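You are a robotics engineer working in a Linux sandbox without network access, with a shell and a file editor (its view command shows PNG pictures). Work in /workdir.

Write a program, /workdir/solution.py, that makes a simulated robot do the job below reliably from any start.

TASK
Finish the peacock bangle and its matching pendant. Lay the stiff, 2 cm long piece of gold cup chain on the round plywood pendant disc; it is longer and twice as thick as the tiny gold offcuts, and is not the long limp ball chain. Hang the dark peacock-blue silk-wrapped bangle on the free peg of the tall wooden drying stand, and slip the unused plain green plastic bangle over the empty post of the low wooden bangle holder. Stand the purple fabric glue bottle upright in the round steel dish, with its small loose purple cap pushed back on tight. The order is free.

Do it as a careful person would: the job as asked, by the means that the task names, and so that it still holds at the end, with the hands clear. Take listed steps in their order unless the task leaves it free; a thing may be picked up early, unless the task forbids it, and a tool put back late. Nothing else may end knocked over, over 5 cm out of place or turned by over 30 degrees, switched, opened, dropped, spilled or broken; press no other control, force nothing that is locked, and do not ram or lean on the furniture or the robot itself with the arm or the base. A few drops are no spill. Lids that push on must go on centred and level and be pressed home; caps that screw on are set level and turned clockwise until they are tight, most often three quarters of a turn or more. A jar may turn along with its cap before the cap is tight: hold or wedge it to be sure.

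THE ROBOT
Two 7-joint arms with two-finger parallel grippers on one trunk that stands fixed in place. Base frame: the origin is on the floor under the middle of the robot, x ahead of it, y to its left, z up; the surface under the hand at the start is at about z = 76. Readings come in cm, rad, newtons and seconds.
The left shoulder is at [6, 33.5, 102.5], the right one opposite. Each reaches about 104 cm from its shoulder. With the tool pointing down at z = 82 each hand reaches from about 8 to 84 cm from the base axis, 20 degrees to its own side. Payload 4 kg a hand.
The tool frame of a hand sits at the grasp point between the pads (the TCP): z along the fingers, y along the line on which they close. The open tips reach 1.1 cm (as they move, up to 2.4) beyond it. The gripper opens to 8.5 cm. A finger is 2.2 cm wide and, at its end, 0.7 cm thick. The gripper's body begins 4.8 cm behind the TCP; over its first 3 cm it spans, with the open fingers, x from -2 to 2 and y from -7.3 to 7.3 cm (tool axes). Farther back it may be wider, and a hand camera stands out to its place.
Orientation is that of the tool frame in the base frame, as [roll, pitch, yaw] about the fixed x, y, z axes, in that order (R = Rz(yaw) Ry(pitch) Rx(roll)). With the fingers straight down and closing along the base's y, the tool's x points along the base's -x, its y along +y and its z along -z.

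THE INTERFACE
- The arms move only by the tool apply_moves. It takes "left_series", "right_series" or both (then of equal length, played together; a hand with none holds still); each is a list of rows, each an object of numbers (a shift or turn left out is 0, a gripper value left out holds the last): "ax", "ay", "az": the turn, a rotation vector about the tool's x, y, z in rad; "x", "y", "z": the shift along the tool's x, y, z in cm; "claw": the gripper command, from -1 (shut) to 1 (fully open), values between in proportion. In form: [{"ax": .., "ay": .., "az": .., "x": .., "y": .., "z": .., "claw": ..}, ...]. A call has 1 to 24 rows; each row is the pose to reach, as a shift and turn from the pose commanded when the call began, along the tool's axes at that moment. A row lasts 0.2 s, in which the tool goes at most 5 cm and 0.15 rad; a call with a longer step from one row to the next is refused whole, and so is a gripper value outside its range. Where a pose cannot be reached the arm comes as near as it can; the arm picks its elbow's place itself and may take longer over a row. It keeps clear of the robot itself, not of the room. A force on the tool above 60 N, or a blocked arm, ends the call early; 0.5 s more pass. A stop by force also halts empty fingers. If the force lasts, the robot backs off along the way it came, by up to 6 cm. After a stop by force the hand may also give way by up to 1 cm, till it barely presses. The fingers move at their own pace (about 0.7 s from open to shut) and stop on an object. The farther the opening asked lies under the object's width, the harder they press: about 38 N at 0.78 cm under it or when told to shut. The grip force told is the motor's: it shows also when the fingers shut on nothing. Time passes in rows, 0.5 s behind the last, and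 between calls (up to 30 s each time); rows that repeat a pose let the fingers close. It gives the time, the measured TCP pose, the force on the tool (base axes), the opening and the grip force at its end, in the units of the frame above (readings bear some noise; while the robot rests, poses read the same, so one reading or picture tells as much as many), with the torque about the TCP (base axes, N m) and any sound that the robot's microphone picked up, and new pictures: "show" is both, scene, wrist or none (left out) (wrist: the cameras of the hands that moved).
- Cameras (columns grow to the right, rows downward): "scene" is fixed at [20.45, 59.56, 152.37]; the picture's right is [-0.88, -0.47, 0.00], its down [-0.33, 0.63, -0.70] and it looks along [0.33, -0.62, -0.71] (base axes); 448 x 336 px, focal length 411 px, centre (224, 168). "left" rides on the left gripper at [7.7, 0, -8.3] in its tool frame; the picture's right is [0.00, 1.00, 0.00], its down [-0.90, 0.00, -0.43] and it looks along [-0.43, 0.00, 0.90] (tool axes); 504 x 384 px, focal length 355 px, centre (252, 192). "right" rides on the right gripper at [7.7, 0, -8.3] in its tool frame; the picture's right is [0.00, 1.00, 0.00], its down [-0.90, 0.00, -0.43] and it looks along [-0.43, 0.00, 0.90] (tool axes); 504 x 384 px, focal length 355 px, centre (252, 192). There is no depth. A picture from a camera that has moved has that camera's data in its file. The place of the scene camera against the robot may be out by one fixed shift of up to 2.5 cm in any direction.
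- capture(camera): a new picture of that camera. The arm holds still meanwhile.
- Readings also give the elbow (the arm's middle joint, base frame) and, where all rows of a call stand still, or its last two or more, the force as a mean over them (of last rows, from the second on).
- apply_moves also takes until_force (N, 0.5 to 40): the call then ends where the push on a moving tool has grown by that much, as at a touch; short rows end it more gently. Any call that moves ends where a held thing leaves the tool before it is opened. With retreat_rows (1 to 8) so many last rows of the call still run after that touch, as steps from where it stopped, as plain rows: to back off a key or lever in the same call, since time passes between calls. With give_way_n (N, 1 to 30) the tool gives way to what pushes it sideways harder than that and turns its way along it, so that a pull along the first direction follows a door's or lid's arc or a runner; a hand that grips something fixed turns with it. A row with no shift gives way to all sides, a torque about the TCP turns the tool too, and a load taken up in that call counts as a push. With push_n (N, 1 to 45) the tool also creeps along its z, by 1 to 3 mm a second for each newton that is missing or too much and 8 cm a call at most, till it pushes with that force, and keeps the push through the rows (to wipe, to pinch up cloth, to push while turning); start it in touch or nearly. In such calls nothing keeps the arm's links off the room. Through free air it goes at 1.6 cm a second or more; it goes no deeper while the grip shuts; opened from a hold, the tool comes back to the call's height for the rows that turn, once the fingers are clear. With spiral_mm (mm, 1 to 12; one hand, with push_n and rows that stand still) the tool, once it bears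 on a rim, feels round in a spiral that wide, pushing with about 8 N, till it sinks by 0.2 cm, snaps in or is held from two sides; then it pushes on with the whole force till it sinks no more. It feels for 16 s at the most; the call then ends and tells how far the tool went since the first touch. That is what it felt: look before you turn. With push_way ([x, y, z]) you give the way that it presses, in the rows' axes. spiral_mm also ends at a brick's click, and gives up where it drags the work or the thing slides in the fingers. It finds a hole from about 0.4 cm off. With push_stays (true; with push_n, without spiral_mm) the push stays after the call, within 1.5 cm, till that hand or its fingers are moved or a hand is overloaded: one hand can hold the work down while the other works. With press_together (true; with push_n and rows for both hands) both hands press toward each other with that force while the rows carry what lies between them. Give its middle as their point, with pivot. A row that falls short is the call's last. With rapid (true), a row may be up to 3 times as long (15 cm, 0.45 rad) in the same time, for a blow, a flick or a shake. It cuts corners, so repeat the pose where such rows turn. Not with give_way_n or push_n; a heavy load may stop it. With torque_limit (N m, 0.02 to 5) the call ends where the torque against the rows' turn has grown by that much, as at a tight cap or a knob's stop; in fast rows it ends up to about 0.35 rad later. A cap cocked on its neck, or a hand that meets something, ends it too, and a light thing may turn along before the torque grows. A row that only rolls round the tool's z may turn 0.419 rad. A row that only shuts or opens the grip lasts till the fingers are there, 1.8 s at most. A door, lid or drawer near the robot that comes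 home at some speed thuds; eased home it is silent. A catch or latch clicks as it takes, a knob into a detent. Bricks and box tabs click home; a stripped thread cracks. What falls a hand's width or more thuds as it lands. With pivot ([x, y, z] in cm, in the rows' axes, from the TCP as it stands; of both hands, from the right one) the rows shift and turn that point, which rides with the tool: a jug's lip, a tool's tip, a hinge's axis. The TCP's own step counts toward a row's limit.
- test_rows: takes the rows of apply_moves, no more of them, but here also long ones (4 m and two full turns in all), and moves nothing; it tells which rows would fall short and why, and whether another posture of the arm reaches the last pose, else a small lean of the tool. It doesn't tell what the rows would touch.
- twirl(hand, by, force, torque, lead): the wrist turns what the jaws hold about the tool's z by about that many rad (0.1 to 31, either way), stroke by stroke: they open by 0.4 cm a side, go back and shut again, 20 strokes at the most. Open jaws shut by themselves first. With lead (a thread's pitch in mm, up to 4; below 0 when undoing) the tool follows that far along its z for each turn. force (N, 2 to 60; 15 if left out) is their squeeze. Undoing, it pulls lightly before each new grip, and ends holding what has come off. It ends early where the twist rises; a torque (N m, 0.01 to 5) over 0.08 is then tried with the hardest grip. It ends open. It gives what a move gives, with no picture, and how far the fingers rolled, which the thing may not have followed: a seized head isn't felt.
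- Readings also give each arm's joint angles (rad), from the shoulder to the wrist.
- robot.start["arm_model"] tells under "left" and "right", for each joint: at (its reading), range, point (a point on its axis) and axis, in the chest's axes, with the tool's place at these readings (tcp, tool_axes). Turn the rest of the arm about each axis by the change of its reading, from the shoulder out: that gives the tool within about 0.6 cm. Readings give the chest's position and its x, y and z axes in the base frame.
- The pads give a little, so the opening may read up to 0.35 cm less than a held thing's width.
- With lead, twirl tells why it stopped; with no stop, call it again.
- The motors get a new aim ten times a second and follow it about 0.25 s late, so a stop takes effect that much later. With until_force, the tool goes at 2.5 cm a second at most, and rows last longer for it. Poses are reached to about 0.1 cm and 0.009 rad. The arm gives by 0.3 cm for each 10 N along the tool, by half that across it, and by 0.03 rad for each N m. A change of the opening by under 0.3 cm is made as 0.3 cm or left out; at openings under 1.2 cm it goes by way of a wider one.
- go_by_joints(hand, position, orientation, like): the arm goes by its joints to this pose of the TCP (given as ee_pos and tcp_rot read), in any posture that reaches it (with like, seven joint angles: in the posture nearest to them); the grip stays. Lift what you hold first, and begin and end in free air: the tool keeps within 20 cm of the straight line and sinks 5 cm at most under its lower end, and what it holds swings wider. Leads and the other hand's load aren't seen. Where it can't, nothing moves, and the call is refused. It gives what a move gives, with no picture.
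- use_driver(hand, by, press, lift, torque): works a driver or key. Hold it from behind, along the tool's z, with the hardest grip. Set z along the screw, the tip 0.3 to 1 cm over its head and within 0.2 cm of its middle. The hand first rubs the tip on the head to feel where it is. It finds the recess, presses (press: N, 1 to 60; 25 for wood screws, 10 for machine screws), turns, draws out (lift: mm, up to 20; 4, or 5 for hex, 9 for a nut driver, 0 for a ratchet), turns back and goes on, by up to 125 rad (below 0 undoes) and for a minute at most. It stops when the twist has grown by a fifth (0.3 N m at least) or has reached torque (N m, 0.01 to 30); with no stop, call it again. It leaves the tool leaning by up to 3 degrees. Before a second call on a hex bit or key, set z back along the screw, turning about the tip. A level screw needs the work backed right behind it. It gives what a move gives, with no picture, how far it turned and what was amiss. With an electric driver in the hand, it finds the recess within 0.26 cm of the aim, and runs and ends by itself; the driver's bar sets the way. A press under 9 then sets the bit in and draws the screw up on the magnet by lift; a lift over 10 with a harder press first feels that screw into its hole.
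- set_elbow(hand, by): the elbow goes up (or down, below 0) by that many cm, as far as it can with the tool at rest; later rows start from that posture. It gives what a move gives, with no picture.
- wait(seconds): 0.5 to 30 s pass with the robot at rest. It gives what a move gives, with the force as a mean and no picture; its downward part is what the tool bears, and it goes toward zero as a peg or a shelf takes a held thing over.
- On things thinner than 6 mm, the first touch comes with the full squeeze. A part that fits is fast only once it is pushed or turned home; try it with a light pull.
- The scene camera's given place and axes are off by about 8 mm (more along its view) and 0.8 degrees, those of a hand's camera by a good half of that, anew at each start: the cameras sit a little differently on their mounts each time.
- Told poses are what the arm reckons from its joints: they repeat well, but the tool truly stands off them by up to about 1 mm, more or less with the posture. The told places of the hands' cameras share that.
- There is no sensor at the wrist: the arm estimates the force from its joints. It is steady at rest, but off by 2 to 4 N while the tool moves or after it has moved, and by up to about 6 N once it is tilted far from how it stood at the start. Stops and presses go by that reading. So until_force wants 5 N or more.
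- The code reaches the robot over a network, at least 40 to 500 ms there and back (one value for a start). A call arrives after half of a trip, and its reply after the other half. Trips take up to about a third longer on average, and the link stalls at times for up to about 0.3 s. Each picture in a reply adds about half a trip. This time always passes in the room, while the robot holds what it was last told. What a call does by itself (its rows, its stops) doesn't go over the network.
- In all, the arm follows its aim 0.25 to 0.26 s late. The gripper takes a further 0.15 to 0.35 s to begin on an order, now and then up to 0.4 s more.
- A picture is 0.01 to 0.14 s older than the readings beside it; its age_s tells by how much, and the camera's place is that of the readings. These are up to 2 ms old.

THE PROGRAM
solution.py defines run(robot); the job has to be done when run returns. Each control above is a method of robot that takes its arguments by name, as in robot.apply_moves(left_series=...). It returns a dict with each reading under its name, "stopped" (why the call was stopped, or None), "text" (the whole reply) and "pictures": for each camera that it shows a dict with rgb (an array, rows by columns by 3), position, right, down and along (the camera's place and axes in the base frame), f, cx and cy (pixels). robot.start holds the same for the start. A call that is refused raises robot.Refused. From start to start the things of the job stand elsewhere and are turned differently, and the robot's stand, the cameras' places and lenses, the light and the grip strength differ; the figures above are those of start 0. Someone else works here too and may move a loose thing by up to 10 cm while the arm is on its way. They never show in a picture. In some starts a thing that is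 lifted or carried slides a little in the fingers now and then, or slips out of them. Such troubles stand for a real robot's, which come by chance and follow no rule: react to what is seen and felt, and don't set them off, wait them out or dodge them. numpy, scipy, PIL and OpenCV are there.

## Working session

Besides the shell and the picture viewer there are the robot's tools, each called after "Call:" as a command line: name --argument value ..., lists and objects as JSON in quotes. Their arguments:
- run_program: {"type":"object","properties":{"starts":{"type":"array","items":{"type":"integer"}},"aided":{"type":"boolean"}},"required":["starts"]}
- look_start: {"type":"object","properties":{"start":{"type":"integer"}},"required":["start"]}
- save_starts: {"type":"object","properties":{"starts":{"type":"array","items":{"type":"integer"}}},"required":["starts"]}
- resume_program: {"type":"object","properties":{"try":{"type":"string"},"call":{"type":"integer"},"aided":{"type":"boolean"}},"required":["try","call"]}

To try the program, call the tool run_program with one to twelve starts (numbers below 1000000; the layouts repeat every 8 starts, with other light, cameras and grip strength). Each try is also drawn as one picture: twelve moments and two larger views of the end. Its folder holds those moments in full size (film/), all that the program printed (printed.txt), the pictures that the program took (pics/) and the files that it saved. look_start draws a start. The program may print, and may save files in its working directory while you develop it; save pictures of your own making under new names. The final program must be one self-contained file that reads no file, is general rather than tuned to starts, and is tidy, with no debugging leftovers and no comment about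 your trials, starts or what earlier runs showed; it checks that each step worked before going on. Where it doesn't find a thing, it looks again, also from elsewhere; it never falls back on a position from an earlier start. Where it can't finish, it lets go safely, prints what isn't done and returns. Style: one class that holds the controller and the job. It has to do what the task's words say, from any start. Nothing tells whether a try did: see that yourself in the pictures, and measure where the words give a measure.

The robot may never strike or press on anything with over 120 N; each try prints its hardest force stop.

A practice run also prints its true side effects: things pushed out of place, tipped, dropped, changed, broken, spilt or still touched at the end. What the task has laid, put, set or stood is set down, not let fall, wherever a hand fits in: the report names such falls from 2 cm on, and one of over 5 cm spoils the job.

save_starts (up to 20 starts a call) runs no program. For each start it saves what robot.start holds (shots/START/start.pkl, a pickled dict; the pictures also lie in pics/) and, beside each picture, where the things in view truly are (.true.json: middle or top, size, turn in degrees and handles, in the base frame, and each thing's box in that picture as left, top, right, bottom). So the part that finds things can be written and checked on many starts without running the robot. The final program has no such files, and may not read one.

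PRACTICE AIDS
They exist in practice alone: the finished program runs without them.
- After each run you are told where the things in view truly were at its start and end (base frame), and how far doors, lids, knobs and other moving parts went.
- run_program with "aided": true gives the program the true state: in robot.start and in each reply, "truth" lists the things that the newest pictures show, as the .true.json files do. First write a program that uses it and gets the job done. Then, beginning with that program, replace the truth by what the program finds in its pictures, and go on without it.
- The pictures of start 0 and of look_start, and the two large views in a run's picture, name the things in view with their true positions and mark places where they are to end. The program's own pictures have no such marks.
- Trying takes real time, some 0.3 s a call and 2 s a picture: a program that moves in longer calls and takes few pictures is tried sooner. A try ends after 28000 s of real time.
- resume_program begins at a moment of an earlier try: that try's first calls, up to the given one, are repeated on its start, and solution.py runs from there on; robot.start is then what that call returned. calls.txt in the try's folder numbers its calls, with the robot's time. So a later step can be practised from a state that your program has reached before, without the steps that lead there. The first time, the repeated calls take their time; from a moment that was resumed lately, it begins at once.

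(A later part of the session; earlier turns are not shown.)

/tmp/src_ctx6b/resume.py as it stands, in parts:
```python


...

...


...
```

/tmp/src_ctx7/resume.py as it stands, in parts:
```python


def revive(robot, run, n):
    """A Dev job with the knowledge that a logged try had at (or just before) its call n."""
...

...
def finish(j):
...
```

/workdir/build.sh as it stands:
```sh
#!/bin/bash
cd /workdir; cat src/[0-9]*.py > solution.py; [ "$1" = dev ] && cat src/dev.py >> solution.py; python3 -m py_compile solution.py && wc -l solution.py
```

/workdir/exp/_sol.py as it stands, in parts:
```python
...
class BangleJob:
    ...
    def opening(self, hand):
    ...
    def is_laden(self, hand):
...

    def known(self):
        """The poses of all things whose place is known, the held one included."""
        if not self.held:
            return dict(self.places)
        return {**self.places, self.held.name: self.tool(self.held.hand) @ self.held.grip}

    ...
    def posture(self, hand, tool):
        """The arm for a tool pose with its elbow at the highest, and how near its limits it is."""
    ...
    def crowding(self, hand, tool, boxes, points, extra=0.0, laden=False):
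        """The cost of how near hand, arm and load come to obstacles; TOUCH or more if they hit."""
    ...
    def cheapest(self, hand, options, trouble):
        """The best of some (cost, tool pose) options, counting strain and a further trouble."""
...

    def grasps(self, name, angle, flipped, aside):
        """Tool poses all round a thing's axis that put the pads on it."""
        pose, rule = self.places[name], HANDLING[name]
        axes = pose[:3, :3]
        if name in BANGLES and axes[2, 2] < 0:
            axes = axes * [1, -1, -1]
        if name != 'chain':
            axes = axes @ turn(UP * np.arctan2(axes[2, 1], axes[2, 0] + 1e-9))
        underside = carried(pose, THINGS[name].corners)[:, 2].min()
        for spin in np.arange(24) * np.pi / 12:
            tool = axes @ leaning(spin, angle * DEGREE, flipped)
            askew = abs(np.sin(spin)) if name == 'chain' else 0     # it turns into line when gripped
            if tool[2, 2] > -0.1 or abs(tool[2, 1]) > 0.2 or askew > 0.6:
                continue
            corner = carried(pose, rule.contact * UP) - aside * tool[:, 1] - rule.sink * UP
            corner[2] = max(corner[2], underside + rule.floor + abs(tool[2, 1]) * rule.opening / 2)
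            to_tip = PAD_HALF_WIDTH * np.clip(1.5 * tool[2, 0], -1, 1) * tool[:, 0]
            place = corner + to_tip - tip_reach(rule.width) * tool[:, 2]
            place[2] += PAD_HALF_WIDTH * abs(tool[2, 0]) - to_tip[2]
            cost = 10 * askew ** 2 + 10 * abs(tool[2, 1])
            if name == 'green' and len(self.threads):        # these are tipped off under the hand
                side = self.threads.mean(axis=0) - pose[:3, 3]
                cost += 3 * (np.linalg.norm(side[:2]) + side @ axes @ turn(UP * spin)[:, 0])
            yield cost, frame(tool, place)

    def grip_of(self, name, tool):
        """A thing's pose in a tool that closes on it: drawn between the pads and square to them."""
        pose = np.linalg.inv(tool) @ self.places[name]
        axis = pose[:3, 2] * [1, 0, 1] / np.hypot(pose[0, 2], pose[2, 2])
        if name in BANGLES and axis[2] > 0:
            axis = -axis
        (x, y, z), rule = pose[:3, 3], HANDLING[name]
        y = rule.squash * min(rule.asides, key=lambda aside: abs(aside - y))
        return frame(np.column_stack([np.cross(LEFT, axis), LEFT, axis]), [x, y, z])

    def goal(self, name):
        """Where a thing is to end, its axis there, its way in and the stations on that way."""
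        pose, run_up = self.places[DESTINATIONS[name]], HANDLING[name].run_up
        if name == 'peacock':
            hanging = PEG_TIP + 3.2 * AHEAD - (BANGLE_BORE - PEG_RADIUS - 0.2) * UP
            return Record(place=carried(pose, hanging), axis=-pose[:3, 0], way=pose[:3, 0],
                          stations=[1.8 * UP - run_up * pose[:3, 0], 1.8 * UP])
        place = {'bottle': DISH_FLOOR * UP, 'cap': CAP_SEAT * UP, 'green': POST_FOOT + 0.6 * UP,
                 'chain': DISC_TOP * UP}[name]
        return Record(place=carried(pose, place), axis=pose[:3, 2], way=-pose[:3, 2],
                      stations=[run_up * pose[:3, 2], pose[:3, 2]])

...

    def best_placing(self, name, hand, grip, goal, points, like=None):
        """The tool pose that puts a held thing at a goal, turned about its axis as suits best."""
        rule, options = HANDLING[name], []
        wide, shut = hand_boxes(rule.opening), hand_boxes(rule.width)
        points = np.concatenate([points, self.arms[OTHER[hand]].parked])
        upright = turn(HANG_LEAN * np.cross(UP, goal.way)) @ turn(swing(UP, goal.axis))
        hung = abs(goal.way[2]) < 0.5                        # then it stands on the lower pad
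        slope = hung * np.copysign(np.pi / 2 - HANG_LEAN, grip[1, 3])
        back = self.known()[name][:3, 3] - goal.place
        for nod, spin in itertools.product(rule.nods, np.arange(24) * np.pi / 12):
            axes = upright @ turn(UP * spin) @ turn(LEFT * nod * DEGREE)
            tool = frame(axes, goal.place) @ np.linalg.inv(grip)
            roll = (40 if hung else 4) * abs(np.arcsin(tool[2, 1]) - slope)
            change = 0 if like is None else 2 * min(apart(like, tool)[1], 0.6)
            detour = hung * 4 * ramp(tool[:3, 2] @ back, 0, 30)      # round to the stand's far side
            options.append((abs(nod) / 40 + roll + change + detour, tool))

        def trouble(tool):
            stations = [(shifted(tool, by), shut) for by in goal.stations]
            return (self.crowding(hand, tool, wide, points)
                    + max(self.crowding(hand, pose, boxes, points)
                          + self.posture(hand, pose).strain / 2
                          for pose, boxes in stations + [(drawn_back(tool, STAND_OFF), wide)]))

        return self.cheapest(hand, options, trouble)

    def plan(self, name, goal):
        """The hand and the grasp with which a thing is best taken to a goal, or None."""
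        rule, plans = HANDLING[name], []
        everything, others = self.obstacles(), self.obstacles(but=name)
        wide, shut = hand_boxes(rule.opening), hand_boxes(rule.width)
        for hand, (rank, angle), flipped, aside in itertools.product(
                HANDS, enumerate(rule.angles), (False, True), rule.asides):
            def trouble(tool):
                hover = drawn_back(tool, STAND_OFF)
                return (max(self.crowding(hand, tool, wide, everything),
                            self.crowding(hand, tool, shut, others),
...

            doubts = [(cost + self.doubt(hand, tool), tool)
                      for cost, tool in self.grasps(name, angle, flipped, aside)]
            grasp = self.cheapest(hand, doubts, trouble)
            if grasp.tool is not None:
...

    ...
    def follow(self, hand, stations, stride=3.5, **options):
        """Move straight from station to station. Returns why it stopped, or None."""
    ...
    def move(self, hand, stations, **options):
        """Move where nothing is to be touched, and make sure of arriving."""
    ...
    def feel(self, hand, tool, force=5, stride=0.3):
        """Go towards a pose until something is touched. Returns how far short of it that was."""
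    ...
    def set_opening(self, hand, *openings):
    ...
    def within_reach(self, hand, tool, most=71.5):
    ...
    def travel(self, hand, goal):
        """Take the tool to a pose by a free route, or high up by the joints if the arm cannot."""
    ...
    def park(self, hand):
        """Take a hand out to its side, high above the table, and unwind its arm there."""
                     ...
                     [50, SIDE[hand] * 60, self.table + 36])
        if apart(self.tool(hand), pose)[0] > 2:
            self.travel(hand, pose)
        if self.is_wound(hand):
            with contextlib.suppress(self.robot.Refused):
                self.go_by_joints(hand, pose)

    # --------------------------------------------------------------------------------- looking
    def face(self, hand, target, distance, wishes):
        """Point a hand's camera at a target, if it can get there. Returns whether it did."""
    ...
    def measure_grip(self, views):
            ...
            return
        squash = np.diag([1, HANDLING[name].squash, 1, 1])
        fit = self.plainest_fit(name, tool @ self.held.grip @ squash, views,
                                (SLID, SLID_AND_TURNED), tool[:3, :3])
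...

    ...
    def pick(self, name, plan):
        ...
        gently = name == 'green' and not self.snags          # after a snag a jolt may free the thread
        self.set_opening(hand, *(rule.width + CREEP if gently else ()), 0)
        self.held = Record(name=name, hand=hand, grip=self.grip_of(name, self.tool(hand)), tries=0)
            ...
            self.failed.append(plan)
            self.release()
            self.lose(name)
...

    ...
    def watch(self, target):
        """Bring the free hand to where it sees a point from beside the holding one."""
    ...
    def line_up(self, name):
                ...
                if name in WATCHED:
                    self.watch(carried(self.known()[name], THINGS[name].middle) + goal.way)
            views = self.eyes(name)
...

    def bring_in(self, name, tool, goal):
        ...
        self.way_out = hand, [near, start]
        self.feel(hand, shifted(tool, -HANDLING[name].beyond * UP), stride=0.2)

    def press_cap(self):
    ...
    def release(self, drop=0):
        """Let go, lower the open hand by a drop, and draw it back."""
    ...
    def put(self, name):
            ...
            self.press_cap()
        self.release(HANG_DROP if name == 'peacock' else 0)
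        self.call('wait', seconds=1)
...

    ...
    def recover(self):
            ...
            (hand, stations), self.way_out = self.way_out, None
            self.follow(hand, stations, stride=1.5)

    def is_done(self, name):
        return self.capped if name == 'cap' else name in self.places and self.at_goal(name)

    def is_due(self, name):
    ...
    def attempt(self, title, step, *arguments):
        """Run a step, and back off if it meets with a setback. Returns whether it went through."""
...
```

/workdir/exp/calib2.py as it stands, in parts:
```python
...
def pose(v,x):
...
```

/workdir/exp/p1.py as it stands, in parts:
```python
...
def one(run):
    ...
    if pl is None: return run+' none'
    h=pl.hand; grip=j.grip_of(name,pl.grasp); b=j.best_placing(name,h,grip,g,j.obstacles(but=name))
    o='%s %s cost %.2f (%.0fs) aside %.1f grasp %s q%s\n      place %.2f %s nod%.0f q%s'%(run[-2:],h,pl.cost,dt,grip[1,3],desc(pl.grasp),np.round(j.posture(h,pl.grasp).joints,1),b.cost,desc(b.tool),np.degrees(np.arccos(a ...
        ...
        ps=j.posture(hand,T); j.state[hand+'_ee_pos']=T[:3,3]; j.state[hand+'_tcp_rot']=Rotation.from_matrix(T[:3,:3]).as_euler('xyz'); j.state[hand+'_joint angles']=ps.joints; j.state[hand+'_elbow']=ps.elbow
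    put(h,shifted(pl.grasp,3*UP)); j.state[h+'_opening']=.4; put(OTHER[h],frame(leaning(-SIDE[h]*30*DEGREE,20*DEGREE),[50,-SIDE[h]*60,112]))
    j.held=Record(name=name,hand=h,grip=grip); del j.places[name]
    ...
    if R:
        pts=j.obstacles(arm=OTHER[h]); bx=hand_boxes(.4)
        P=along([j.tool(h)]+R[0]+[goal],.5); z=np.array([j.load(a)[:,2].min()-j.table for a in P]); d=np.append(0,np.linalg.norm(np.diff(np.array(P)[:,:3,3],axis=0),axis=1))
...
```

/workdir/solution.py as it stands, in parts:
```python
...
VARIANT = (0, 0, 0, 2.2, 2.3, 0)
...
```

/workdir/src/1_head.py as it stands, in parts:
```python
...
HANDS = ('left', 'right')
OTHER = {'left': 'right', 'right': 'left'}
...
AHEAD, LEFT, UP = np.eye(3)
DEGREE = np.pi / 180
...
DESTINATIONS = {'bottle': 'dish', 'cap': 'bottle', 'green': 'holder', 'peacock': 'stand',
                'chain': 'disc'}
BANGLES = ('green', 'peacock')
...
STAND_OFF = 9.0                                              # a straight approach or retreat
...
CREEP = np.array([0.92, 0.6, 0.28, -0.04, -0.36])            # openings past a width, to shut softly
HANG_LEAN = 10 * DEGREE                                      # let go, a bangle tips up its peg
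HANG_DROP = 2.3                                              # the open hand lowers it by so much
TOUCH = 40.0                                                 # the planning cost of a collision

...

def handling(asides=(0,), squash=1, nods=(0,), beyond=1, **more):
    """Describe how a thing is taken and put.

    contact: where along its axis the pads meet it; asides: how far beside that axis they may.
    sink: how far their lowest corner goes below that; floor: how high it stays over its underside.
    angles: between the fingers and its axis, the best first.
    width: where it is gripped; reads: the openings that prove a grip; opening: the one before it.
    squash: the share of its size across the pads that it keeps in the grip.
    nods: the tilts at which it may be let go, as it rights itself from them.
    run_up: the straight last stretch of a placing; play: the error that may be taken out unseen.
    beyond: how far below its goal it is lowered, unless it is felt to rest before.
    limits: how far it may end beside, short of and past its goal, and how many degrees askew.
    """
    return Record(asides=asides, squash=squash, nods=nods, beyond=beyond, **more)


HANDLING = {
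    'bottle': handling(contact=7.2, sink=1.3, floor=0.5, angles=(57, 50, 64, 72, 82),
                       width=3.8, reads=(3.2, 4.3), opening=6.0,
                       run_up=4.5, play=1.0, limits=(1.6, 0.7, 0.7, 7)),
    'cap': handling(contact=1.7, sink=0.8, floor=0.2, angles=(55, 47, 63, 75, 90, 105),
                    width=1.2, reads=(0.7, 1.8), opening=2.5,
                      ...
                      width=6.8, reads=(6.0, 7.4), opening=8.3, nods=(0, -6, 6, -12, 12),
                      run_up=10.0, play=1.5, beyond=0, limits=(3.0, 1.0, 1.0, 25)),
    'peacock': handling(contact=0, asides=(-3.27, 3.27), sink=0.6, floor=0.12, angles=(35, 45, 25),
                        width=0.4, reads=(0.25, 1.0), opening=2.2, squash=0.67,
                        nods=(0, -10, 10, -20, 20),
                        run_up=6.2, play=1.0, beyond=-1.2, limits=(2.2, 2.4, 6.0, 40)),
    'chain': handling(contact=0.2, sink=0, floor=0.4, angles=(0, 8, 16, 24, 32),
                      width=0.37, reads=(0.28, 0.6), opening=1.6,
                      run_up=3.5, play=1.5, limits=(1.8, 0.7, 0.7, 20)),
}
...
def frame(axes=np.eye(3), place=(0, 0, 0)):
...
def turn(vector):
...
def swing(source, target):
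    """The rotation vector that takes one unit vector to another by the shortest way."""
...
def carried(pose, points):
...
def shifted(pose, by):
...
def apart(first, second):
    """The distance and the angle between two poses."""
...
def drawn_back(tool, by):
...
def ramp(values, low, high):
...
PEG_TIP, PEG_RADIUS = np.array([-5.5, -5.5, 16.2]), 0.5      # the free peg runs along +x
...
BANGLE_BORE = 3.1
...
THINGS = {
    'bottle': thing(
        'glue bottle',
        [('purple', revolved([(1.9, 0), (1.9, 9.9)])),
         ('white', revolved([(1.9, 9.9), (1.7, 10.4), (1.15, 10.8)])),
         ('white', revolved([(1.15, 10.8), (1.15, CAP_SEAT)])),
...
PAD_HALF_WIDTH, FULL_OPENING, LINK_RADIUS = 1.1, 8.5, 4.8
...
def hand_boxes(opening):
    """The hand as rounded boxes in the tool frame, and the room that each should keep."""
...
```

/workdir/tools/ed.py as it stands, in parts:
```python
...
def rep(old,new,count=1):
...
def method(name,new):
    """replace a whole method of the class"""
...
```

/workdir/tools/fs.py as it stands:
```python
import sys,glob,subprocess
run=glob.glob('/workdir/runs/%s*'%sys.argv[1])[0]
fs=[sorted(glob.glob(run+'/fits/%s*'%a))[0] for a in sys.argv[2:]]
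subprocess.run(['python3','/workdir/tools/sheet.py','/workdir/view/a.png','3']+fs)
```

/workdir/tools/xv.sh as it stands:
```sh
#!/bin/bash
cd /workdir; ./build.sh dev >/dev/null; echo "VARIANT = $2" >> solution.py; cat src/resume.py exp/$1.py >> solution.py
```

```bash
cd /workdir && grep -n "pick peacock" -A16 runs/036_start43/log.txt | cut -d- -f2- | cut -c1-150 | tail -6; python3 - <<'E'
import sys; sys.path.insert(0,'tools')
from ed import *
rep("def handling(asides=(0,), squash=1, nods=(0,), beyond=1, **more):","def handling(squeeze=0, nods=(0,), **more):")
rep("    contact: where along its axis the pads meet it; asides: how far beside that axis they may.\n    sink: how far their lowest corner goes below that; floor: how high it stays over its underside.\n",
    "    contact: where the pads meet its axis; sink: how far their lowest corner goes below that.\n    floor: how high they stay over its underside.\n")
rep("    width: where it is gripped; reads: the openings that prove a grip; opening: the one before it.\n    squash: the share of its size across the pads that it keeps in the grip.\n",
    "    width: where it is gripped; reads: the openings that prove a grip.\n    opening, squeeze: the openings asked before and while it is held.\n")
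rep("    beyond: how far below its goal it is lowered, unless it is felt to rest before.\n","")
rep("Record(asides=asides, squash=squash, nods=nods, beyond=beyond, **more)","Record(squeeze=squeeze, nods=nods, **more)")
rep("play=1.5, beyond=0, limits","play=1.5, limits")
rep("""handling(contact=0, asides=(-3.27, 3.27), sink=0.6, floor=0.12, angles=(35, 45, 25),
                        width=0.4, reads=(0.25, 1.0), opening=2.2, squash=0.67,
                        nods=(0, -10, 10, -20, 20),
                        run_up=6.2, play=1.0, beyond=-1.2, limits=(2.2, 2.4, 6.0, 40)),""",
"""handling(contact=0, sink=0.6, floor=0.12, angles=(35, 27, 43, 50),
                        width=6.9, reads=(4.2, 5.4), opening=8.5, squeeze=4.8, nods=(0, -8, 8),
                        run_up=7.0, play=1.0, limits=(1.7, 3.0, 5.0, 60)),""")
rep("hanging = PEG_TIP + 3.2 * AHEAD","hanging = PEG_TIP + 4 * AHEAD")
rep("""HANG_LEAN = 10 * DEGREE                                      # let go, a bangle tips up its peg
HANG_DROP = 2.3                                              # the open hand lowers it by so much
""","""EASED = 6.2                                                  # an opening that holds a bangle round
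""")
rep("def grasps(self, name, angle, flipped, aside):","def grasps(self, name, angle, flipped):")
rep(" - aside * tool[:, 1] - rule.sink"," - rule.sink")
rep("""        (x, y, z), rule = pose[:3, 3], HANDLING[name]
        y = rule.squash * min(rule.asides, key=lambda aside: abs(aside - y))
        return frame(np.column_stack([np.cross(LEFT, axis), LEFT, axis]), [x, y, z])""",
"""        return frame(np.column_stack([np.cross(LEFT, axis), LEFT, axis]), pose[:3, 3] * [1, 0, 1])""")
rep("""        for hand, (rank, angle), flipped, aside in itertools.product(
                HANDS, enumerate(rule.angles), (False, True), rule.asides):""","""        for hand, (rank, angle), flipped in itertools.product(
                HANDS, enumerate(rule.angles), (False, True)):""")
rep("self.grasps(name, angle, flipped, aside)]","self.grasps(name, angle, flipped)]")
rep("stations=[1.8 * UP - run_up * pose[:3, 0], 1.8 * UP])","stations=[2 * UP - run_up * pose[:3, 0], 2 * UP])")
method('best_placing','''    def best_placing(self, name, hand, grip, goal, points, like=None):
        """The tool pose that puts a held thing at a goal, turned about its axis as suits best.

        The fingers close level, except on a bangle that is hung: it rides on the lower pad, and
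        the hand keeps to the side of the stand that it comes from.
        """
        boxes, options = hand_boxes(HANDLING[name].opening), []
        points = np.concatenate([points, self.arms[OTHER[hand]].parked])
        hung, back = abs(goal.way[2]) < 0.5, self.known()[name][:3, 3] - goal.place
        for nod, spin in itertools.product(HANDLING[name].nods, np.arange(24) * np.pi / 12):
            axes = turn(swing(UP, goal.axis)) @ turn(UP * spin) @ turn(LEFT * nod * DEGREE)
            tool = frame(axes, goal.place) @ np.linalg.inv(grip)
            awkward = (np.hypot(*tool[:2, 1]) + ramp(tool[:3, 2] @ back, 0, 30) if hung
                       else abs(tool[2, 1]))
            change = 0 if like is None else 2 * min(apart(like, tool)[1], 0.6)
            options.append((abs(nod) / 40 + 4 * awkward + change, tool))

        def trouble(tool):
            stations = [shifted(tool, by) for by in goal.stations] + [drawn_back(tool, STAND_OFF)]
            return (self.crowding(hand, tool, boxes, points)
                    + max(self.crowding(hand, pose, boxes, points)
                          + self.posture(hand, pose).strain / 2 for pose in stations))

        return self.cheapest(hand, options, trouble)
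''')
rep("""        squash = np.diag([1, HANDLING[name].squash, 1, 1])
""","""        squash = np.eye(4)
        if HANDLING[name].squeeze:
            squash[1, 1] = self.opening(self.held.hand) / HANDLING[name].width
""")
rep("""        self.feel(hand, shifted(tool, -HANDLING[name].beyond * UP), stride=0.2)
""","""        if name == 'peacock':
            self.set_opening(hand, EASED)
        beyond = 0 if name in BANGLES else 1                 # a bangle gives way and is not felt
        self.feel(hand, shifted(tool, beyond * goal.way), stride=0.2)
""")
method('release','''    def release(self):
        """Let go and draw the hand back."""
        name, hand = self.held.name, self.held.hand
        self.places[name] = self.known()[name]
        self.held = None
        self.set_opening(hand, HANDLING[name].opening)
        self.way_out = hand, [self.within_reach(hand, drawn_back(self.tool(hand), STAND_OFF), 72.9)]
        self.move(*self.way_out, stride=2)
        self.way_out = None
''')
rep("self.release(HANG_DROP if name == 'peacock' else 0)","self.release()")
rep("*(rule.width + CREEP if gently else ()), 0)","*(rule.width + CREEP if gently else ()), rule.squeeze)")
rep("""        if apart(self.tool(hand), pose)[0] > 2:
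            self.travel(hand, pose)
""","""        if apart(self.tool(hand), pose)[0] > 2:
            gap = self.tool(OTHER[hand])[:3, 3] - self.tool(hand)[:3, 3]
            if gap[2] > 0 and np.linalg.norm(gap) < 40 and not self.is_laden(OTHER[hand]):
                self.park(OTHER[hand])                       # it hovers over this one
            self.travel(hand, pose)
""")
method('watch','''    def watch(self, goal):
        """Bring the free hand to where it sees the run-up to a goal from beside the holding one."""
        name, hand = self.held.name, OTHER[self.held.hand]
        target = carried(self.known()[name], THINGS[name].middle) - 0.4 * goal.stations[0]
        across = np.cross(self.tool(self.held.hand)[:3, 2] + 0.01 * AHEAD, UP)
        across *= 0.87 / np.linalg.norm(across)
        self.set_opening(hand, FULL_OPENING)
        self.face(hand, target, max(22, 1.1 * THINGS[DESTINATIONS[name]].size),
                  [across - 0.5 * UP, -across - 0.5 * UP])
''')
rep("self.watch(carried(self.known()[name], THINGS[name].middle) + goal.way)","self.watch(goal)")
rep("""            self.follow(hand, stations, stride=1.5)

""","""            self.follow(hand, stations, stride=1.5)
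        if self.held:
            self.set_opening(self.held.hand, HANDLING[self.held.name].squeeze)

""")
E
cd exp; sed -i "s/j.state\[h+'_opening'\]=.4/j.state[h+'_opening']=4.75/; s/bx=hand_boxes(.4)/bx=hand_boxes(4.75)/" p1.py; python3 p1.py
```

```text
194   342   . l 6  [74.07 14.45 78.48] hd-15 t50 w5.15 g17.5 F [-1  1  5] q [ 0.   1.  -0.4  1.8 -0.4 -0.5  0.6] e126  
194   342 == lift 
195   344   . l 5  [74.06 14.47 81.34] hd-15 t50 w5.04 g10.7 F [1 0 1] q [ 0.   0.9 -0.4  1.8 -0.4 -0.5  0.6] e128  
195   344 == put peacock
196   344 TEST left left hand would fall short: row 20, 21, 22, 23, 24 (row 20: joint 7 at its end (1 is at the shoulder); short by 1.9 cm and 0.087 r
197   344 TEST left left hand would fall short: row 20, 21, 22, 23, 24 (row 20: joint 7 at its end (1 is at the shoulder); short by 2.5 cm and 0.105 r
40 left cost 0.64 (2s) aside -0.0 grasp [74.9  9.3 78.1] hd-30 t35 y_z0.00 x_z0.57 q[ 0.3  1.   0.   1.4 -0.8  0.2  1. ]
      place 0.58 [ 47.8 -35.4  89.8] hd-35 t90 y_z-1.00 x_z0.00 nod0 q[ 1.3  1.2  0.   1.5 -0.7 -1.2  1.9]
      route n22 risk 1.34 len 70 high 22 top 12 strain 0.3 minx 6.8
41 left cost 0.89 (2s) aside -0.0 grasp [75.  19.4 78.1] hd-30 t35 y_z0.00 x_z0.57 q[ 0.1  0.9  0.   1.5 -1.1  0.3  1.4]
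      place 0.57 [ 47.8 -25.4  89.8] hd-35 t90 y_z-1.00 x_z0.00 nod0 q[ 1.2  1.1  0.   1.8 -0.6 -1.4  1.7]
      route n22 risk 1.36 len 70 high 23 top 12 strain 1.9 minx 5.8
42 left cost 0.72 (2s) aside 0.0 grasp [79.9 14.4 78.1] hd-30 t35 y_z0.00 x_z0.57 q[ 0.2  1.   0.   1.3 -0.7  0.3  0.9]
      place 0.54 [ 52.9 -30.3  89.8] hd-35 t90 y_z-1.00 x_z-0.00 nod0 q[ 1.1  1.2  0.   1.6 -0.6 -1.2  1.8]
      route n22 risk 1.34 len 70 high 22 top 12 strain 0.3 minx 7.0
43 left cost 0.87 (3s) aside -0.0 grasp [74.9 14.4 78.1] hd-30 t35 y_z0.00 x_z0.57 q[ 0.2  0.9  0.   1.5 -1.   0.2  1.2]
      place 0.58 [ 47.8 -30.4  89.7] hd-35 t90 y_z-1.00 x_z-0.00 nod0 q[ 1.2  1.2  0.   1.6 -0.6 -1.3  1.8]
      route n22 risk 1.34 len 70 high 22 top 12 strain 1.7 minx 6.9
44 left cost 1.06 (3s) aside 0.0 grasp [70.  14.2 78.2] hd-30 t35 y_z0.00 x_z0.57 q[ 0.2  0.9  0.   1.7 -1.5  0.2  1.8]
      place 0.62 [ 42.9 -30.4  89.8] hd-35 t90 y_z-1.00 x_z-0.00 nod0 q[ 1.3  1.1  0.   1.7 -0.7 -1.3  1.8]
      route n22 risk 1.35 len 70 high 23 top 12 strain 0.8 minx 5.5
45 left cost 0.75 (1s) aside 0.0 grasp [80.  19.6 78.2] hd-45 t35 y_z0.00 x_z0.57 q[ 0.   1.1  0.   1.2 -0.8  0.6  1.4]
      place 0.52 [ 52.9 -25.3  89.8] hd-35 t90 y_z-1.00 x_z0.00 nod0 q[ 1.1  1.1  0.   1.7 -0.5 -1.3  1.7]
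      route n22 risk 1.37 len 70 high 24 top 12 strain 1.5 minx 6.9
46 left cost 0.64 (2s) aside 0.0 grasp [79.8  9.3 78.2] hd-30 t35 y_z0.00 x_z0.57 q[ 0.3  1.   0.   1.2 -0.5  0.3  0.7]
      place 0.56 [ 52.8 -35.3  89.8] hd-35 t90 y_z-1.00 x_z0.00 nod0 q[ 1.2  1.2  0.   1.4 -0.6 -1.1  1.9]
      route n22 risk 1.34 len 70 high 22 top 12 strain 0.3 minx 6.9
47 left cost 0.72 (3s) aside 0.0 grasp [69.9 14.5 78.1] hd-30 t35 y_z0.00 x_z0.57 q[ 0.2  0.9  0.   1.7 -1.5  0.2  1.8]
      place 0.62 [ 42.9 -30.3  89.8] hd-35 t90 y_z-1.00 x_z0.00 nod0 q[ 1.3  1.1  0.   1.7 -0.7 -1.4  1.8]
      route n22 risk 1.36 len 70 high 23 top 12 strain 0.9 minx 5.9
```

```bash
cd /workdir && grep -n "PLAN peacock" -B3 runs/038_start43/log.txt | cut -c1-120; cat > exp/x13.py <<'E'


def run(robot):
    j = revive(robot, *VARIANT); j.capped = True; j.held = None; j.spare_surveys = 1
    for _ in range(3):
        if j.is_due('peacock'): j.attempt('peacock', j.advance, 'peacock')
    j.attempt('inspection', j.inspect, 'peacock'); print(j.is_done('peacock'))
    finish(j)
E
```

```text
171-182   333   . r 1  [46.93 30.41 79.44] hd60 t47 w8.32 g0.1 F [ 2 -1  2] q [ 1.   1.  -0.   1.6  0.2 -0.2 -0.1] e126 
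172-183   334   . r 7  [43.64 24.71 85.57] hd60 t47 w8.32 g0.0 F [ 2 -1  1] q [ 0.9  0.8 -0.   1.8  0.2 -0.2 -0.1] e133 
173-185   336 FIT green  [47.24 30.92 77.91] ax [ 0. -0.  1.] d [0.16 0.24 0.  ] 0deg m0.78 v0.84 c0.00
174:185   336 PLAN peacock ('left', np.float64(2.5))
```

```bash
cd /workdir && tools/xv.sh x13 "('038_start43', 185)"
```

```text
(no output)
```

Call:
resume_program --try "038_start43" --call 185

```text
start 43: the program ran to its end; ended at 446 s after 49 calls; force stops 0; side effects: none; picture: runs/040_start43/film.png
truly, at the start (base frame, cm): gold cup chain middle [36.8, 11.5, 76.2], turned 170.0 degrees; plywood pendant disc middle [47.7, 13.9, 76.1], turned 152.0 degrees; peacock silk bangle middle [75.1, 14.2, 76.6], turned -90.0 degrees; drying peg top [50.0, -30.5, 92.7], turned -90.0 degrees; plastic bangle middle [73.5, -5.4, 76.6], turned -90.0 degrees; front bangle post top [47.4, 31.0, 77.4], turned -90.0 degrees; fabric glue bottle middle [68.2, 0.3, 77.9], turned 94.0 degrees; steel dish middle [91.4, -18.2, 77.6], turned 161.0 degrees; plastic bangle middle [56.5, 31.1, 82.9], turned -18.0 degrees; beaded silk bangle middle [48.2, -19.5, 89.7], turned -90.0 degrees; plastic bangle middle [56.7, 30.8, 81.7], turned -36.0 degrees; beaded silk bangle middle [50.6, -19.5, 89.7], turned -90.0 degrees; plastic bangle middle [56.6, 31.0, 80.5], turned -54.0 degrees; beaded silk bangle middle [53.0, -19.5, 89.7], turned -90.0 degrees; plastic bangle middle [56.4, 30.8, 79.3], turned -72.0 degrees; bangle holder middle [52.0, 31.0, 80.6], turned -90.0 degrees
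truly, at the end (base frame, cm): plywood pendant disc middle [47.7, 13.9, 76.1], turned 152.0 degrees; peacock silk bangle middle [49.4, -30.6, 89.7], turned -83.0 degrees; drying peg top [50.0, -30.5, 92.7], turned -90.0 degrees; plastic bangle middle [47.2, 31.0, 78.0], turned -15.0 degrees; front bangle post top [47.4, 31.0, 77.4], turned -90.0 degrees; fabric glue bottle middle [91.5, -18.3, 84.0], turned -90.0 degrees; steel dish middle [91.4, -18.3, 77.6], turned 161.0 degrees; beaded silk bangle middle [48.2, -19.5, 89.7], turned -90.0 degrees; beaded silk bangle middle [50.6, -19.5, 89.7], turned -90.0 degrees; beaded silk bangle middle [53.0, -19.5, 89.7], turned -90.0 degrees; drying stand middle [51.0, -25.0, 84.7], turned -90.0 degrees; tweezer leg middle [67.3, -20.0, 76.4], turned to -0.0 degrees (shut 0.0, open 5.0); round stone middle [67.1, -28.0, 76.5], turned 35.0 degrees; tweezers middle [68.5, -19.4, 76.4], turned -2.0 degrees; round stone middle [67.7, -29.3, 76.5], turned -14.0 degrees; oval stone middle [67.0, -32.9, 76.5], turned -11.0 degrees
truly, parts that move: tweezer leg turns from 0 (shut) to 5 (open) degrees: -0 at the start, -0 to -0 on the way, -0 at the end; glue gun trigger turns from 0 (shut) to 22 (open) degrees: -0 at the start, -0 to -0 on the way, -0 at the end
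True
```

```bash
cd /workdir && cut -c1-175 runs/040*/log.txt
```

```text
185   336 PLAN peacock ('left', np.float64(0.9))
185   336 == pick peacock
187   345   . r 21  [ 46.52 -13.28 111.93] hd41 t28 w8.32 g0.2 F [ 1 -2 -1] q [ 0.2  0.  -0.1  1.7 -0.2  1.   0.1] e145  
188   349   . r 18  [ 49.91 -60.02 112.07] hd-29 t20 w8.32 g0.0 F [ 1 -1 -2] q [-0.3  0.2  0.4  1.4 -0.1  1.2  0.1] e143  
189   350   . l 1  [ 50.03  60.02 112.06] hd31 t20 w8.51 g0.1 F [1 0 0] q [-0.2  0.2  0.5  1.4 -0.2  1.2  0.2] e143  
191   354   . l 19  [ 70.42  16.94 111.96] hd-30 t35 w8.51 g0.1 F [ 2 -1  1] q [ 0.2  0.5  0.1  1.2 -0.3  0.9  0.5] e140  
192   357   . l 10  [70.51 16.92 85.53] hd-30 t35 w8.51 g0.0 F [2 0 0] q [ 0.   0.7 -0.2  1.7 -0.5  0.2  0.8] e133  
193   357 FIT peacock  [74.97 14.22 76.51] ax [0. 0. 1.] d [-0.07 -0.05  0.  ] 0deg m0.82 v1.00 c0.06
194   358   . l 4  [72.38 15.81 82.11] hd-30 t35 w8.51 g0.0 F [1 1 0] q [ 0.   0.8 -0.2  1.6 -0.5  0.2  0.8] e131  
195   362   . l 12 {'until_force': 10} [74.73 14.21 78.03] hd-30 t35 w8.51 g0.1 F [0 0 1] q [ 0.1  1.  -0.2  1.5 -0.5  0.1  0.8] e127  
196   362 FIT peacock  [74.98 14.24 76.51] ax [0. 0. 1.] d [0.01 0.03 0.  ] 0deg m0.71 v0.75 c0.04
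197   363   . l 3  [74.93 14.33 78.04] hd-30 t35 w8.51 g0.0 F [ 0 -1  1] q [ 0.1  1.  -0.2  1.5 -0.5  0.2  0.8] e127  
198   364   . l 1  [74.98 14.33 78.28] hd-30 t35 w5.28 g12.4 F [1 0 4] q [ 0.1  1.  -0.2  1.5 -0.5  0.2  0.8] e127  
198   364 == lift 
199   366   . l 5  [74.89 14.36 81.09] hd-30 t35 w5.12 g9.6 F [1 1 1] q [ 0.1  0.9 -0.2  1.5 -0.5  0.2  0.8] e129  
199   366 == put peacock
201   388   . l 21  [49.35  2.95 82.56] hd-33 t59 w5.09 g9.4 F [2 0 0] q [ 0.2  1.  -0.5  2.4 -0.2 -1.3  1.1] e126  
202   393   . l 21  [ 40.63 -22.86  84.79] hd-35 t84 w5.09 g9.9 F [2 1 2] q [ 1.   1.2 -0.4  1.9 -0.6 -1.7  1.7] e117  
203   395   . l 7  [ 40.55 -30.56  85.38] hd-35 t90 w5.09 g9.7 F [1 1 3] q [ 1.1  1.3 -0.3  1.7 -0.6 -1.6  2. ] e114  
204   396   . l 4  [ 40.55 -30.48  91.79] hd-35 t90 w5.09 g9.4 F [ 2 -1  4] q [ 1.1  1.1 -0.4  1.7 -0.6 -1.6  2. ] e120  
205   397   . r 1  [ 49.9  -59.99 112.08] hd-29 t20 w8.32 g0.0 F [ 0 -2 -1] q [-0.3  0.2  0.4  1.4 -0.1  1.2  0.1] e143  
207   402   . r 21  [ 37.   -47.88 112.01] hd57 t45f w8.32 g0.1 F [ 2 -2  0] q [-0.6  0.2  0.6  1.7 -0.8  1.7 -0.7] e144  
208   403   . r 4  [ 35.74 -46.91 112.15] hd60 t50f w8.32 g0.1 F [ 1 -2  1] q [-0.6  0.2  0.6  1.7 -0.8  1.8 -0.8] e143  
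209   405   . r 5  [ 35.65 -46.75 102.45] hd60 t50f w8.32 g0.0 F [ 2 -2  2] q [-0.7  0.4  0.6  1.9 -0.8  1.6 -0.6] e142  
211   405 FIT peacock slid [ 42.28 -30.78  91.79] ax [-1. -0.  0.] d [ 0.24 -0.02  0.12] 0deg m0.62 v0.54 c0.31
211   405 FIT peacock turned [ 42.29 -30.8   91.78] ax [-1.  0.  0.] d [ 0.25 -0.02  0.14] 0deg m0.62 v0.54 c0.31
211   405 FIT stand  [ 51.08 -24.84  84.66] ax [1. 0. 0.] d [0.26 0.22 0.  ] 0deg m0.68 v0.44 c0.16
212   407   . l 3  [ 40.89 -30.09  91.61] hd-35 t90 w5.09 g10.2 F [2 0 2] q [ 1.1  1.1 -0.4  1.7 -0.6 -1.6  2. ] e120  
212   407 == bring_in peacock
213   410   . l 16 {'until_force': 8} [ 47.92 -30.05  91.7 ] hd-35 t90 w5.09 g9.7 F [ 1 -1  3] q [ 1.   1.1 -0.3  1.7 -0.5 -1.4  2. ] e120  
214   412   . l 1  [ 47.92 -30.05  91.7 ] hd-35 t90 w5.60 g8.9 F [ 2 -1  3] q [ 1.   1.1 -0.3  1.7 -0.5 -1.4  2. ] e120  
215   416   . l 13 {'until_force': 5} [ 47.85 -30.09  90.  ] hd-35 t91 w6.11 g2.3 F [2 0 6] q [ 1.   1.2 -0.3  1.7 -0.5 -1.5  2. ] e118  
217   416 FIT stand  [ 51.28 -24.63  84.66] ax [ 1.   -0.01  0.  ] d [0.2  0.22 0.  ] 0deg m0.77 v0.72 c0.19
217   416 FIT peacock slid [ 49.7  -30.13  90.03] ax [-1.   -0.   -0.01] d [-0.29  0.01 -0.05] 0deg m0.46 v0.50 c0.24
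217   416 FIT peacock turned [ 49.48 -30.16  90.  ] ax [-0.99 -0.15 -0.01] d [-0.13  0.04 -0.22] 9deg m0.54 v0.45 c0.22
217   416 == release 
218   417   . l 1  [ 47.82 -29.98  89.7 ] hd-35 t90 w8.51 g0.2 F [2 1 3] q [ 1.   1.2 -0.3  1.7 -0.5 -1.5  2. ] e118  
219   419   . l 7  [ 40.37 -24.87  89.73] hd-35 t90 w8.51 g0.1 F [3 2 3] q [ 1.1  1.2 -0.4  1.9 -0.6 -1.7  1.9] e119  
222   421 FIT peacock  [ 49.44 -30.55  89.71] ax [-0.99 -0.15 -0.  ] d [-0.26 -0.42  0.  ] 9deg m0.52 v0.67 c0.42
222   421 == inspect peacock
222   421 == look_round 
224   426   . r 21  [ 47.48 -57.59 111.9 ] hd0 t19 w8.32 g0.1 F [ 2 -1 -2] q [-0.4  0.2  0.4  1.5 -0.3  1.3 -0. ] e144  
225   428   . r 6  [ 49.95 -59.96 111.95] hd-31 t20 w8.32 g0.1 F [ 0 -2  0] q [-0.3  0.2  0.4  1.4 -0.1  1.1  0.1] e143  
227   433   . l 21  [ 44.05   7.32 111.78] hd-28 t60 w8.51 g0.2 F [1 0 2] q [ 0.1 -0.2 -0.5  2.3 -1.2 -0.   1.7] e144  
228   438   . l 21  [ 49.45  55.48 111.94] hd18 t22 w8.51 g0.1 F [0 0 2] q [-0.9  0.2 -0.5  1.5  0.   1.1  0.1] e144  
229   440   . l 4  [ 50.01  59.97 111.9 ] hd31 t20 w8.51 g0.0 F [ 2 -1  0] q [-0.9  0.3 -0.4  1.4  0.1  1.2 -0.1] e143  
230   440   . r 1  [ 49.94 -59.96 111.96] hd-31 t20 w8.32 g0.0 F [ 2 -2  0] q [-0.3  0.2  0.4  1.4 -0.1  1.1  0.1] e143  
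232   444   . r 16  [ 41.86 -22.89 111.87] hd-45 t40 w8.32 g0.0 F [ 0 -2 -2] q [ 0.5  0.1 -0.4  1.8  0.7  1.4 -1.8] e145  
233   446   . r 4  [ 41.73 -22.91 106.6 ] hd-45 t40 w8.32 g0.1 F [ 0 -1 -1] q [ 0.5  0.1 -0.4  1.9  0.8  1.3 -2. ] e144  
234   446 FIT peacock  [ 49.48 -30.78  89.71] ax [-0.99 -0.13 -0.  ] d [ 0.04 -0.24  0.  ] 1deg m0.76 v0.75 c0.08
```

```bash
cd /workdir && python3 - <<'E'
import sys; sys.path.insert(0,'tools')
from ed import *
rep("""EASED = 6.2                                                  # an opening that holds a bangle round
""","")
rep("""        if self.held:
            self.set_opening(self.held.hand, HANDLING[self.held.name].squeeze)
""","")
rep("""        if name == 'peacock':
            self.set_opening(hand, EASED)
        beyond = 0 if name in BANGLES else 1                 # a bangle gives way and is not felt
        self.feel(hand, shifted(tool, beyond * goal.way), stride=0.2)
""","""        beyond = BANGLE_BORE * (self.squash() - 1) if name in BANGLES else 1    # these aren't felt
        self.feel(hand, shifted(tool, -beyond * UP), stride=0.2)
""")
rep("""        squash = np.eye(4)
        if HANDLING[name].squeeze:
            squash[1, 1] = self.opening(self.held.hand) / HANDLING[name].width
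""","""        squash = np.diag([1, self.squash(), 1, 1])
""")
rep("""    def known(self):
""","""    def squash(self):
        \"\"\"The share of its width that the held thing keeps between the pads.\"\"\"
        rule = HANDLING[self.held.name]
        return self.opening(self.held.hand) / rule.width if rule.squeeze else 1

    def known(self):
""")
rep("reads=(4.2, 5.4)","reads=(4.2, 5.9)")
E
tools/xv.sh x13 "('038_start43', 185)"
```

```text
(no output)
```

Call:
resume_program --try "038_start43" --call 185

```text
start 43: the program ran to its end; ended at 443 s after 48 calls; force stops 0; side effects: none; picture: runs/041_start43/film.png
truly, at the start (base frame, cm): gold cup chain middle [36.8, 11.5, 76.2], turned 170.0 degrees; plywood pendant disc middle [47.7, 13.9, 76.1], turned 152.0 degrees; peacock silk bangle middle [75.1, 14.2, 76.6], turned -90.0 degrees; drying peg top [50.0, -30.5, 92.7], turned -90.0 degrees; plastic bangle middle [73.5, -5.4, 76.6], turned -90.0 degrees; front bangle post top [47.4, 31.0, 77.4], turned -90.0 degrees; fabric glue bottle middle [68.2, 0.3, 77.9], turned 94.0 degrees; steel dish middle [91.4, -18.2, 77.6], turned 161.0 degrees; plastic bangle middle [56.5, 31.1, 82.9], turned -18.0 degrees; beaded silk bangle middle [48.2, -19.5, 89.7], turned -90.0 degrees; plastic bangle middle [56.7, 30.8, 81.7], turned -36.0 degrees; beaded silk bangle middle [50.6, -19.5, 89.7], turned -90.0 degrees; plastic bangle middle [56.6, 31.0, 80.5], turned -54.0 degrees; beaded silk bangle middle [53.0, -19.5, 89.7], turned -90.0 degrees; plastic bangle middle [56.4, 30.8, 79.3], turned -72.0 degrees; bangle holder middle [52.0, 31.0, 80.6], turned -90.0 degrees
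truly, at the end (base frame, cm): plywood pendant disc middle [47.7, 13.9, 76.1], turned 152.0 degrees; peacock silk bangle middle [49.6, -30.5, 89.7], turned -89.0 degrees; drying peg top [50.0, -30.5, 92.7], turned -90.0 degrees; plastic bangle middle [47.2, 31.0, 78.0], turned -15.0 degrees; front bangle post top [47.4, 31.0, 77.4], turned -90.0 degrees; fabric glue bottle middle [91.5, -18.3, 84.0], turned -90.0 degrees; steel dish middle [91.4, -18.3, 77.6], turned 161.0 degrees; beaded silk bangle middle [48.2, -19.5, 89.7], turned -90.0 degrees; beaded silk bangle middle [50.6, -19.5, 89.7], turned -90.0 degrees; beaded silk bangle middle [53.0, -19.5, 89.7], turned -90.0 degrees; drying stand middle [51.0, -25.0, 84.7], turned -90.0 degrees; tweezer leg middle [67.3, -20.0, 76.4], turned to -0.0 degrees (shut 0.0, open 5.0); tweezers middle [68.5, -19.4, 76.4], turned -2.0 degrees; round stone middle [67.1, -28.0, 76.5], turned 35.0 degrees; round stone middle [67.7, -29.3, 76.5], turned -14.0 degrees; oval stone middle [67.0, -32.9, 76.5], turned -11.0 degrees
truly, parts that move: kitchen scale tare button slides from 0 (shut) to 2 (open) mm: -0 at the start, -0 to -0 on the way, -0 at the end; tweezer leg turns from 0 (shut) to 5 (open) degrees: -0 at the start, -0 to -0 on the way, -0 at the end; glue gun trigger turns from 0 (shut) to 22 (open) degrees: -0 at the start, -0 to -0 on the way, -0 at the end
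True
```

```bash
cd /workdir && grep -A12 "bring_in" runs/041*/log.txt | cut -c1-175; python3 tools/fs.py 041 210_peacock 211_peacock 216_peacock 215_stand 220_peacock 221_peacock
```

```text
212   407 == bring_in peacock
213   410   . l 16 {'until_force': 8} [ 47.95 -29.94  91.69] hd-34 t90 w5.09 g10.0 F [1 0 3] q [ 1.   1.1 -0.3  1.7 -0.5 -1.4  2. ] e120  
214   413   . l 8 {'until_force': 5} [ 47.91 -29.84  90.51] hd-34 t90 w5.09 g9.8 F [2 0 3] q [ 1.   1.2 -0.3  1.7 -0.5 -1.4  2. ] e119  
216   413 FIT stand  [ 51.17 -24.62  84.66] ax [1. 0. 0.] d [0.06 0.09 0.  ] 0deg m0.78 v0.76 c0.18
216   413 FIT peacock slid [ 49.62 -30.27  90.53] ax [-1.   -0.01 -0.  ] d [ 0.08 -0.   -0.01] 0deg m0.61 v0.45 c0.25
216   413 FIT peacock turned [ 49.59 -30.27  90.54] ax [-1.   -0.03 -0.  ] d [ 0.1  -0.01 -0.03] 1deg m0.60 v0.45 c0.25
216   413 == release 
217   414   . l 1  [ 47.89 -29.85  90.51] hd-35 t90 w8.51 g0.1 F [3 1 2] q [ 1.   1.2 -0.3  1.7 -0.5 -1.4  2. ] e119  
218   416   . l 7  [ 40.49 -24.7   90.6 ] hd-35 t90 w8.51 g0.1 F [3 0 1] q [ 1.1  1.1 -0.3  1.9 -0.6 -1.7  1.9] e120  
221   418 FIT peacock  [ 49.59 -30.54  89.71] ax [-1.   -0.03 -0.  ] d [-0.04 -0.27  0.  ] 1deg m0.53 v0.67 c0.41
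221   418 == inspect peacock
221   418 == look_round 
223   424   . r 21  [ 47.45 -57.55 111.95] hd-1 t19 w8.32 g0.0 F [0 0 0] q [-0.4  0.2  0.4  1.5 -0.3  1.3 -0. ] e144  
```

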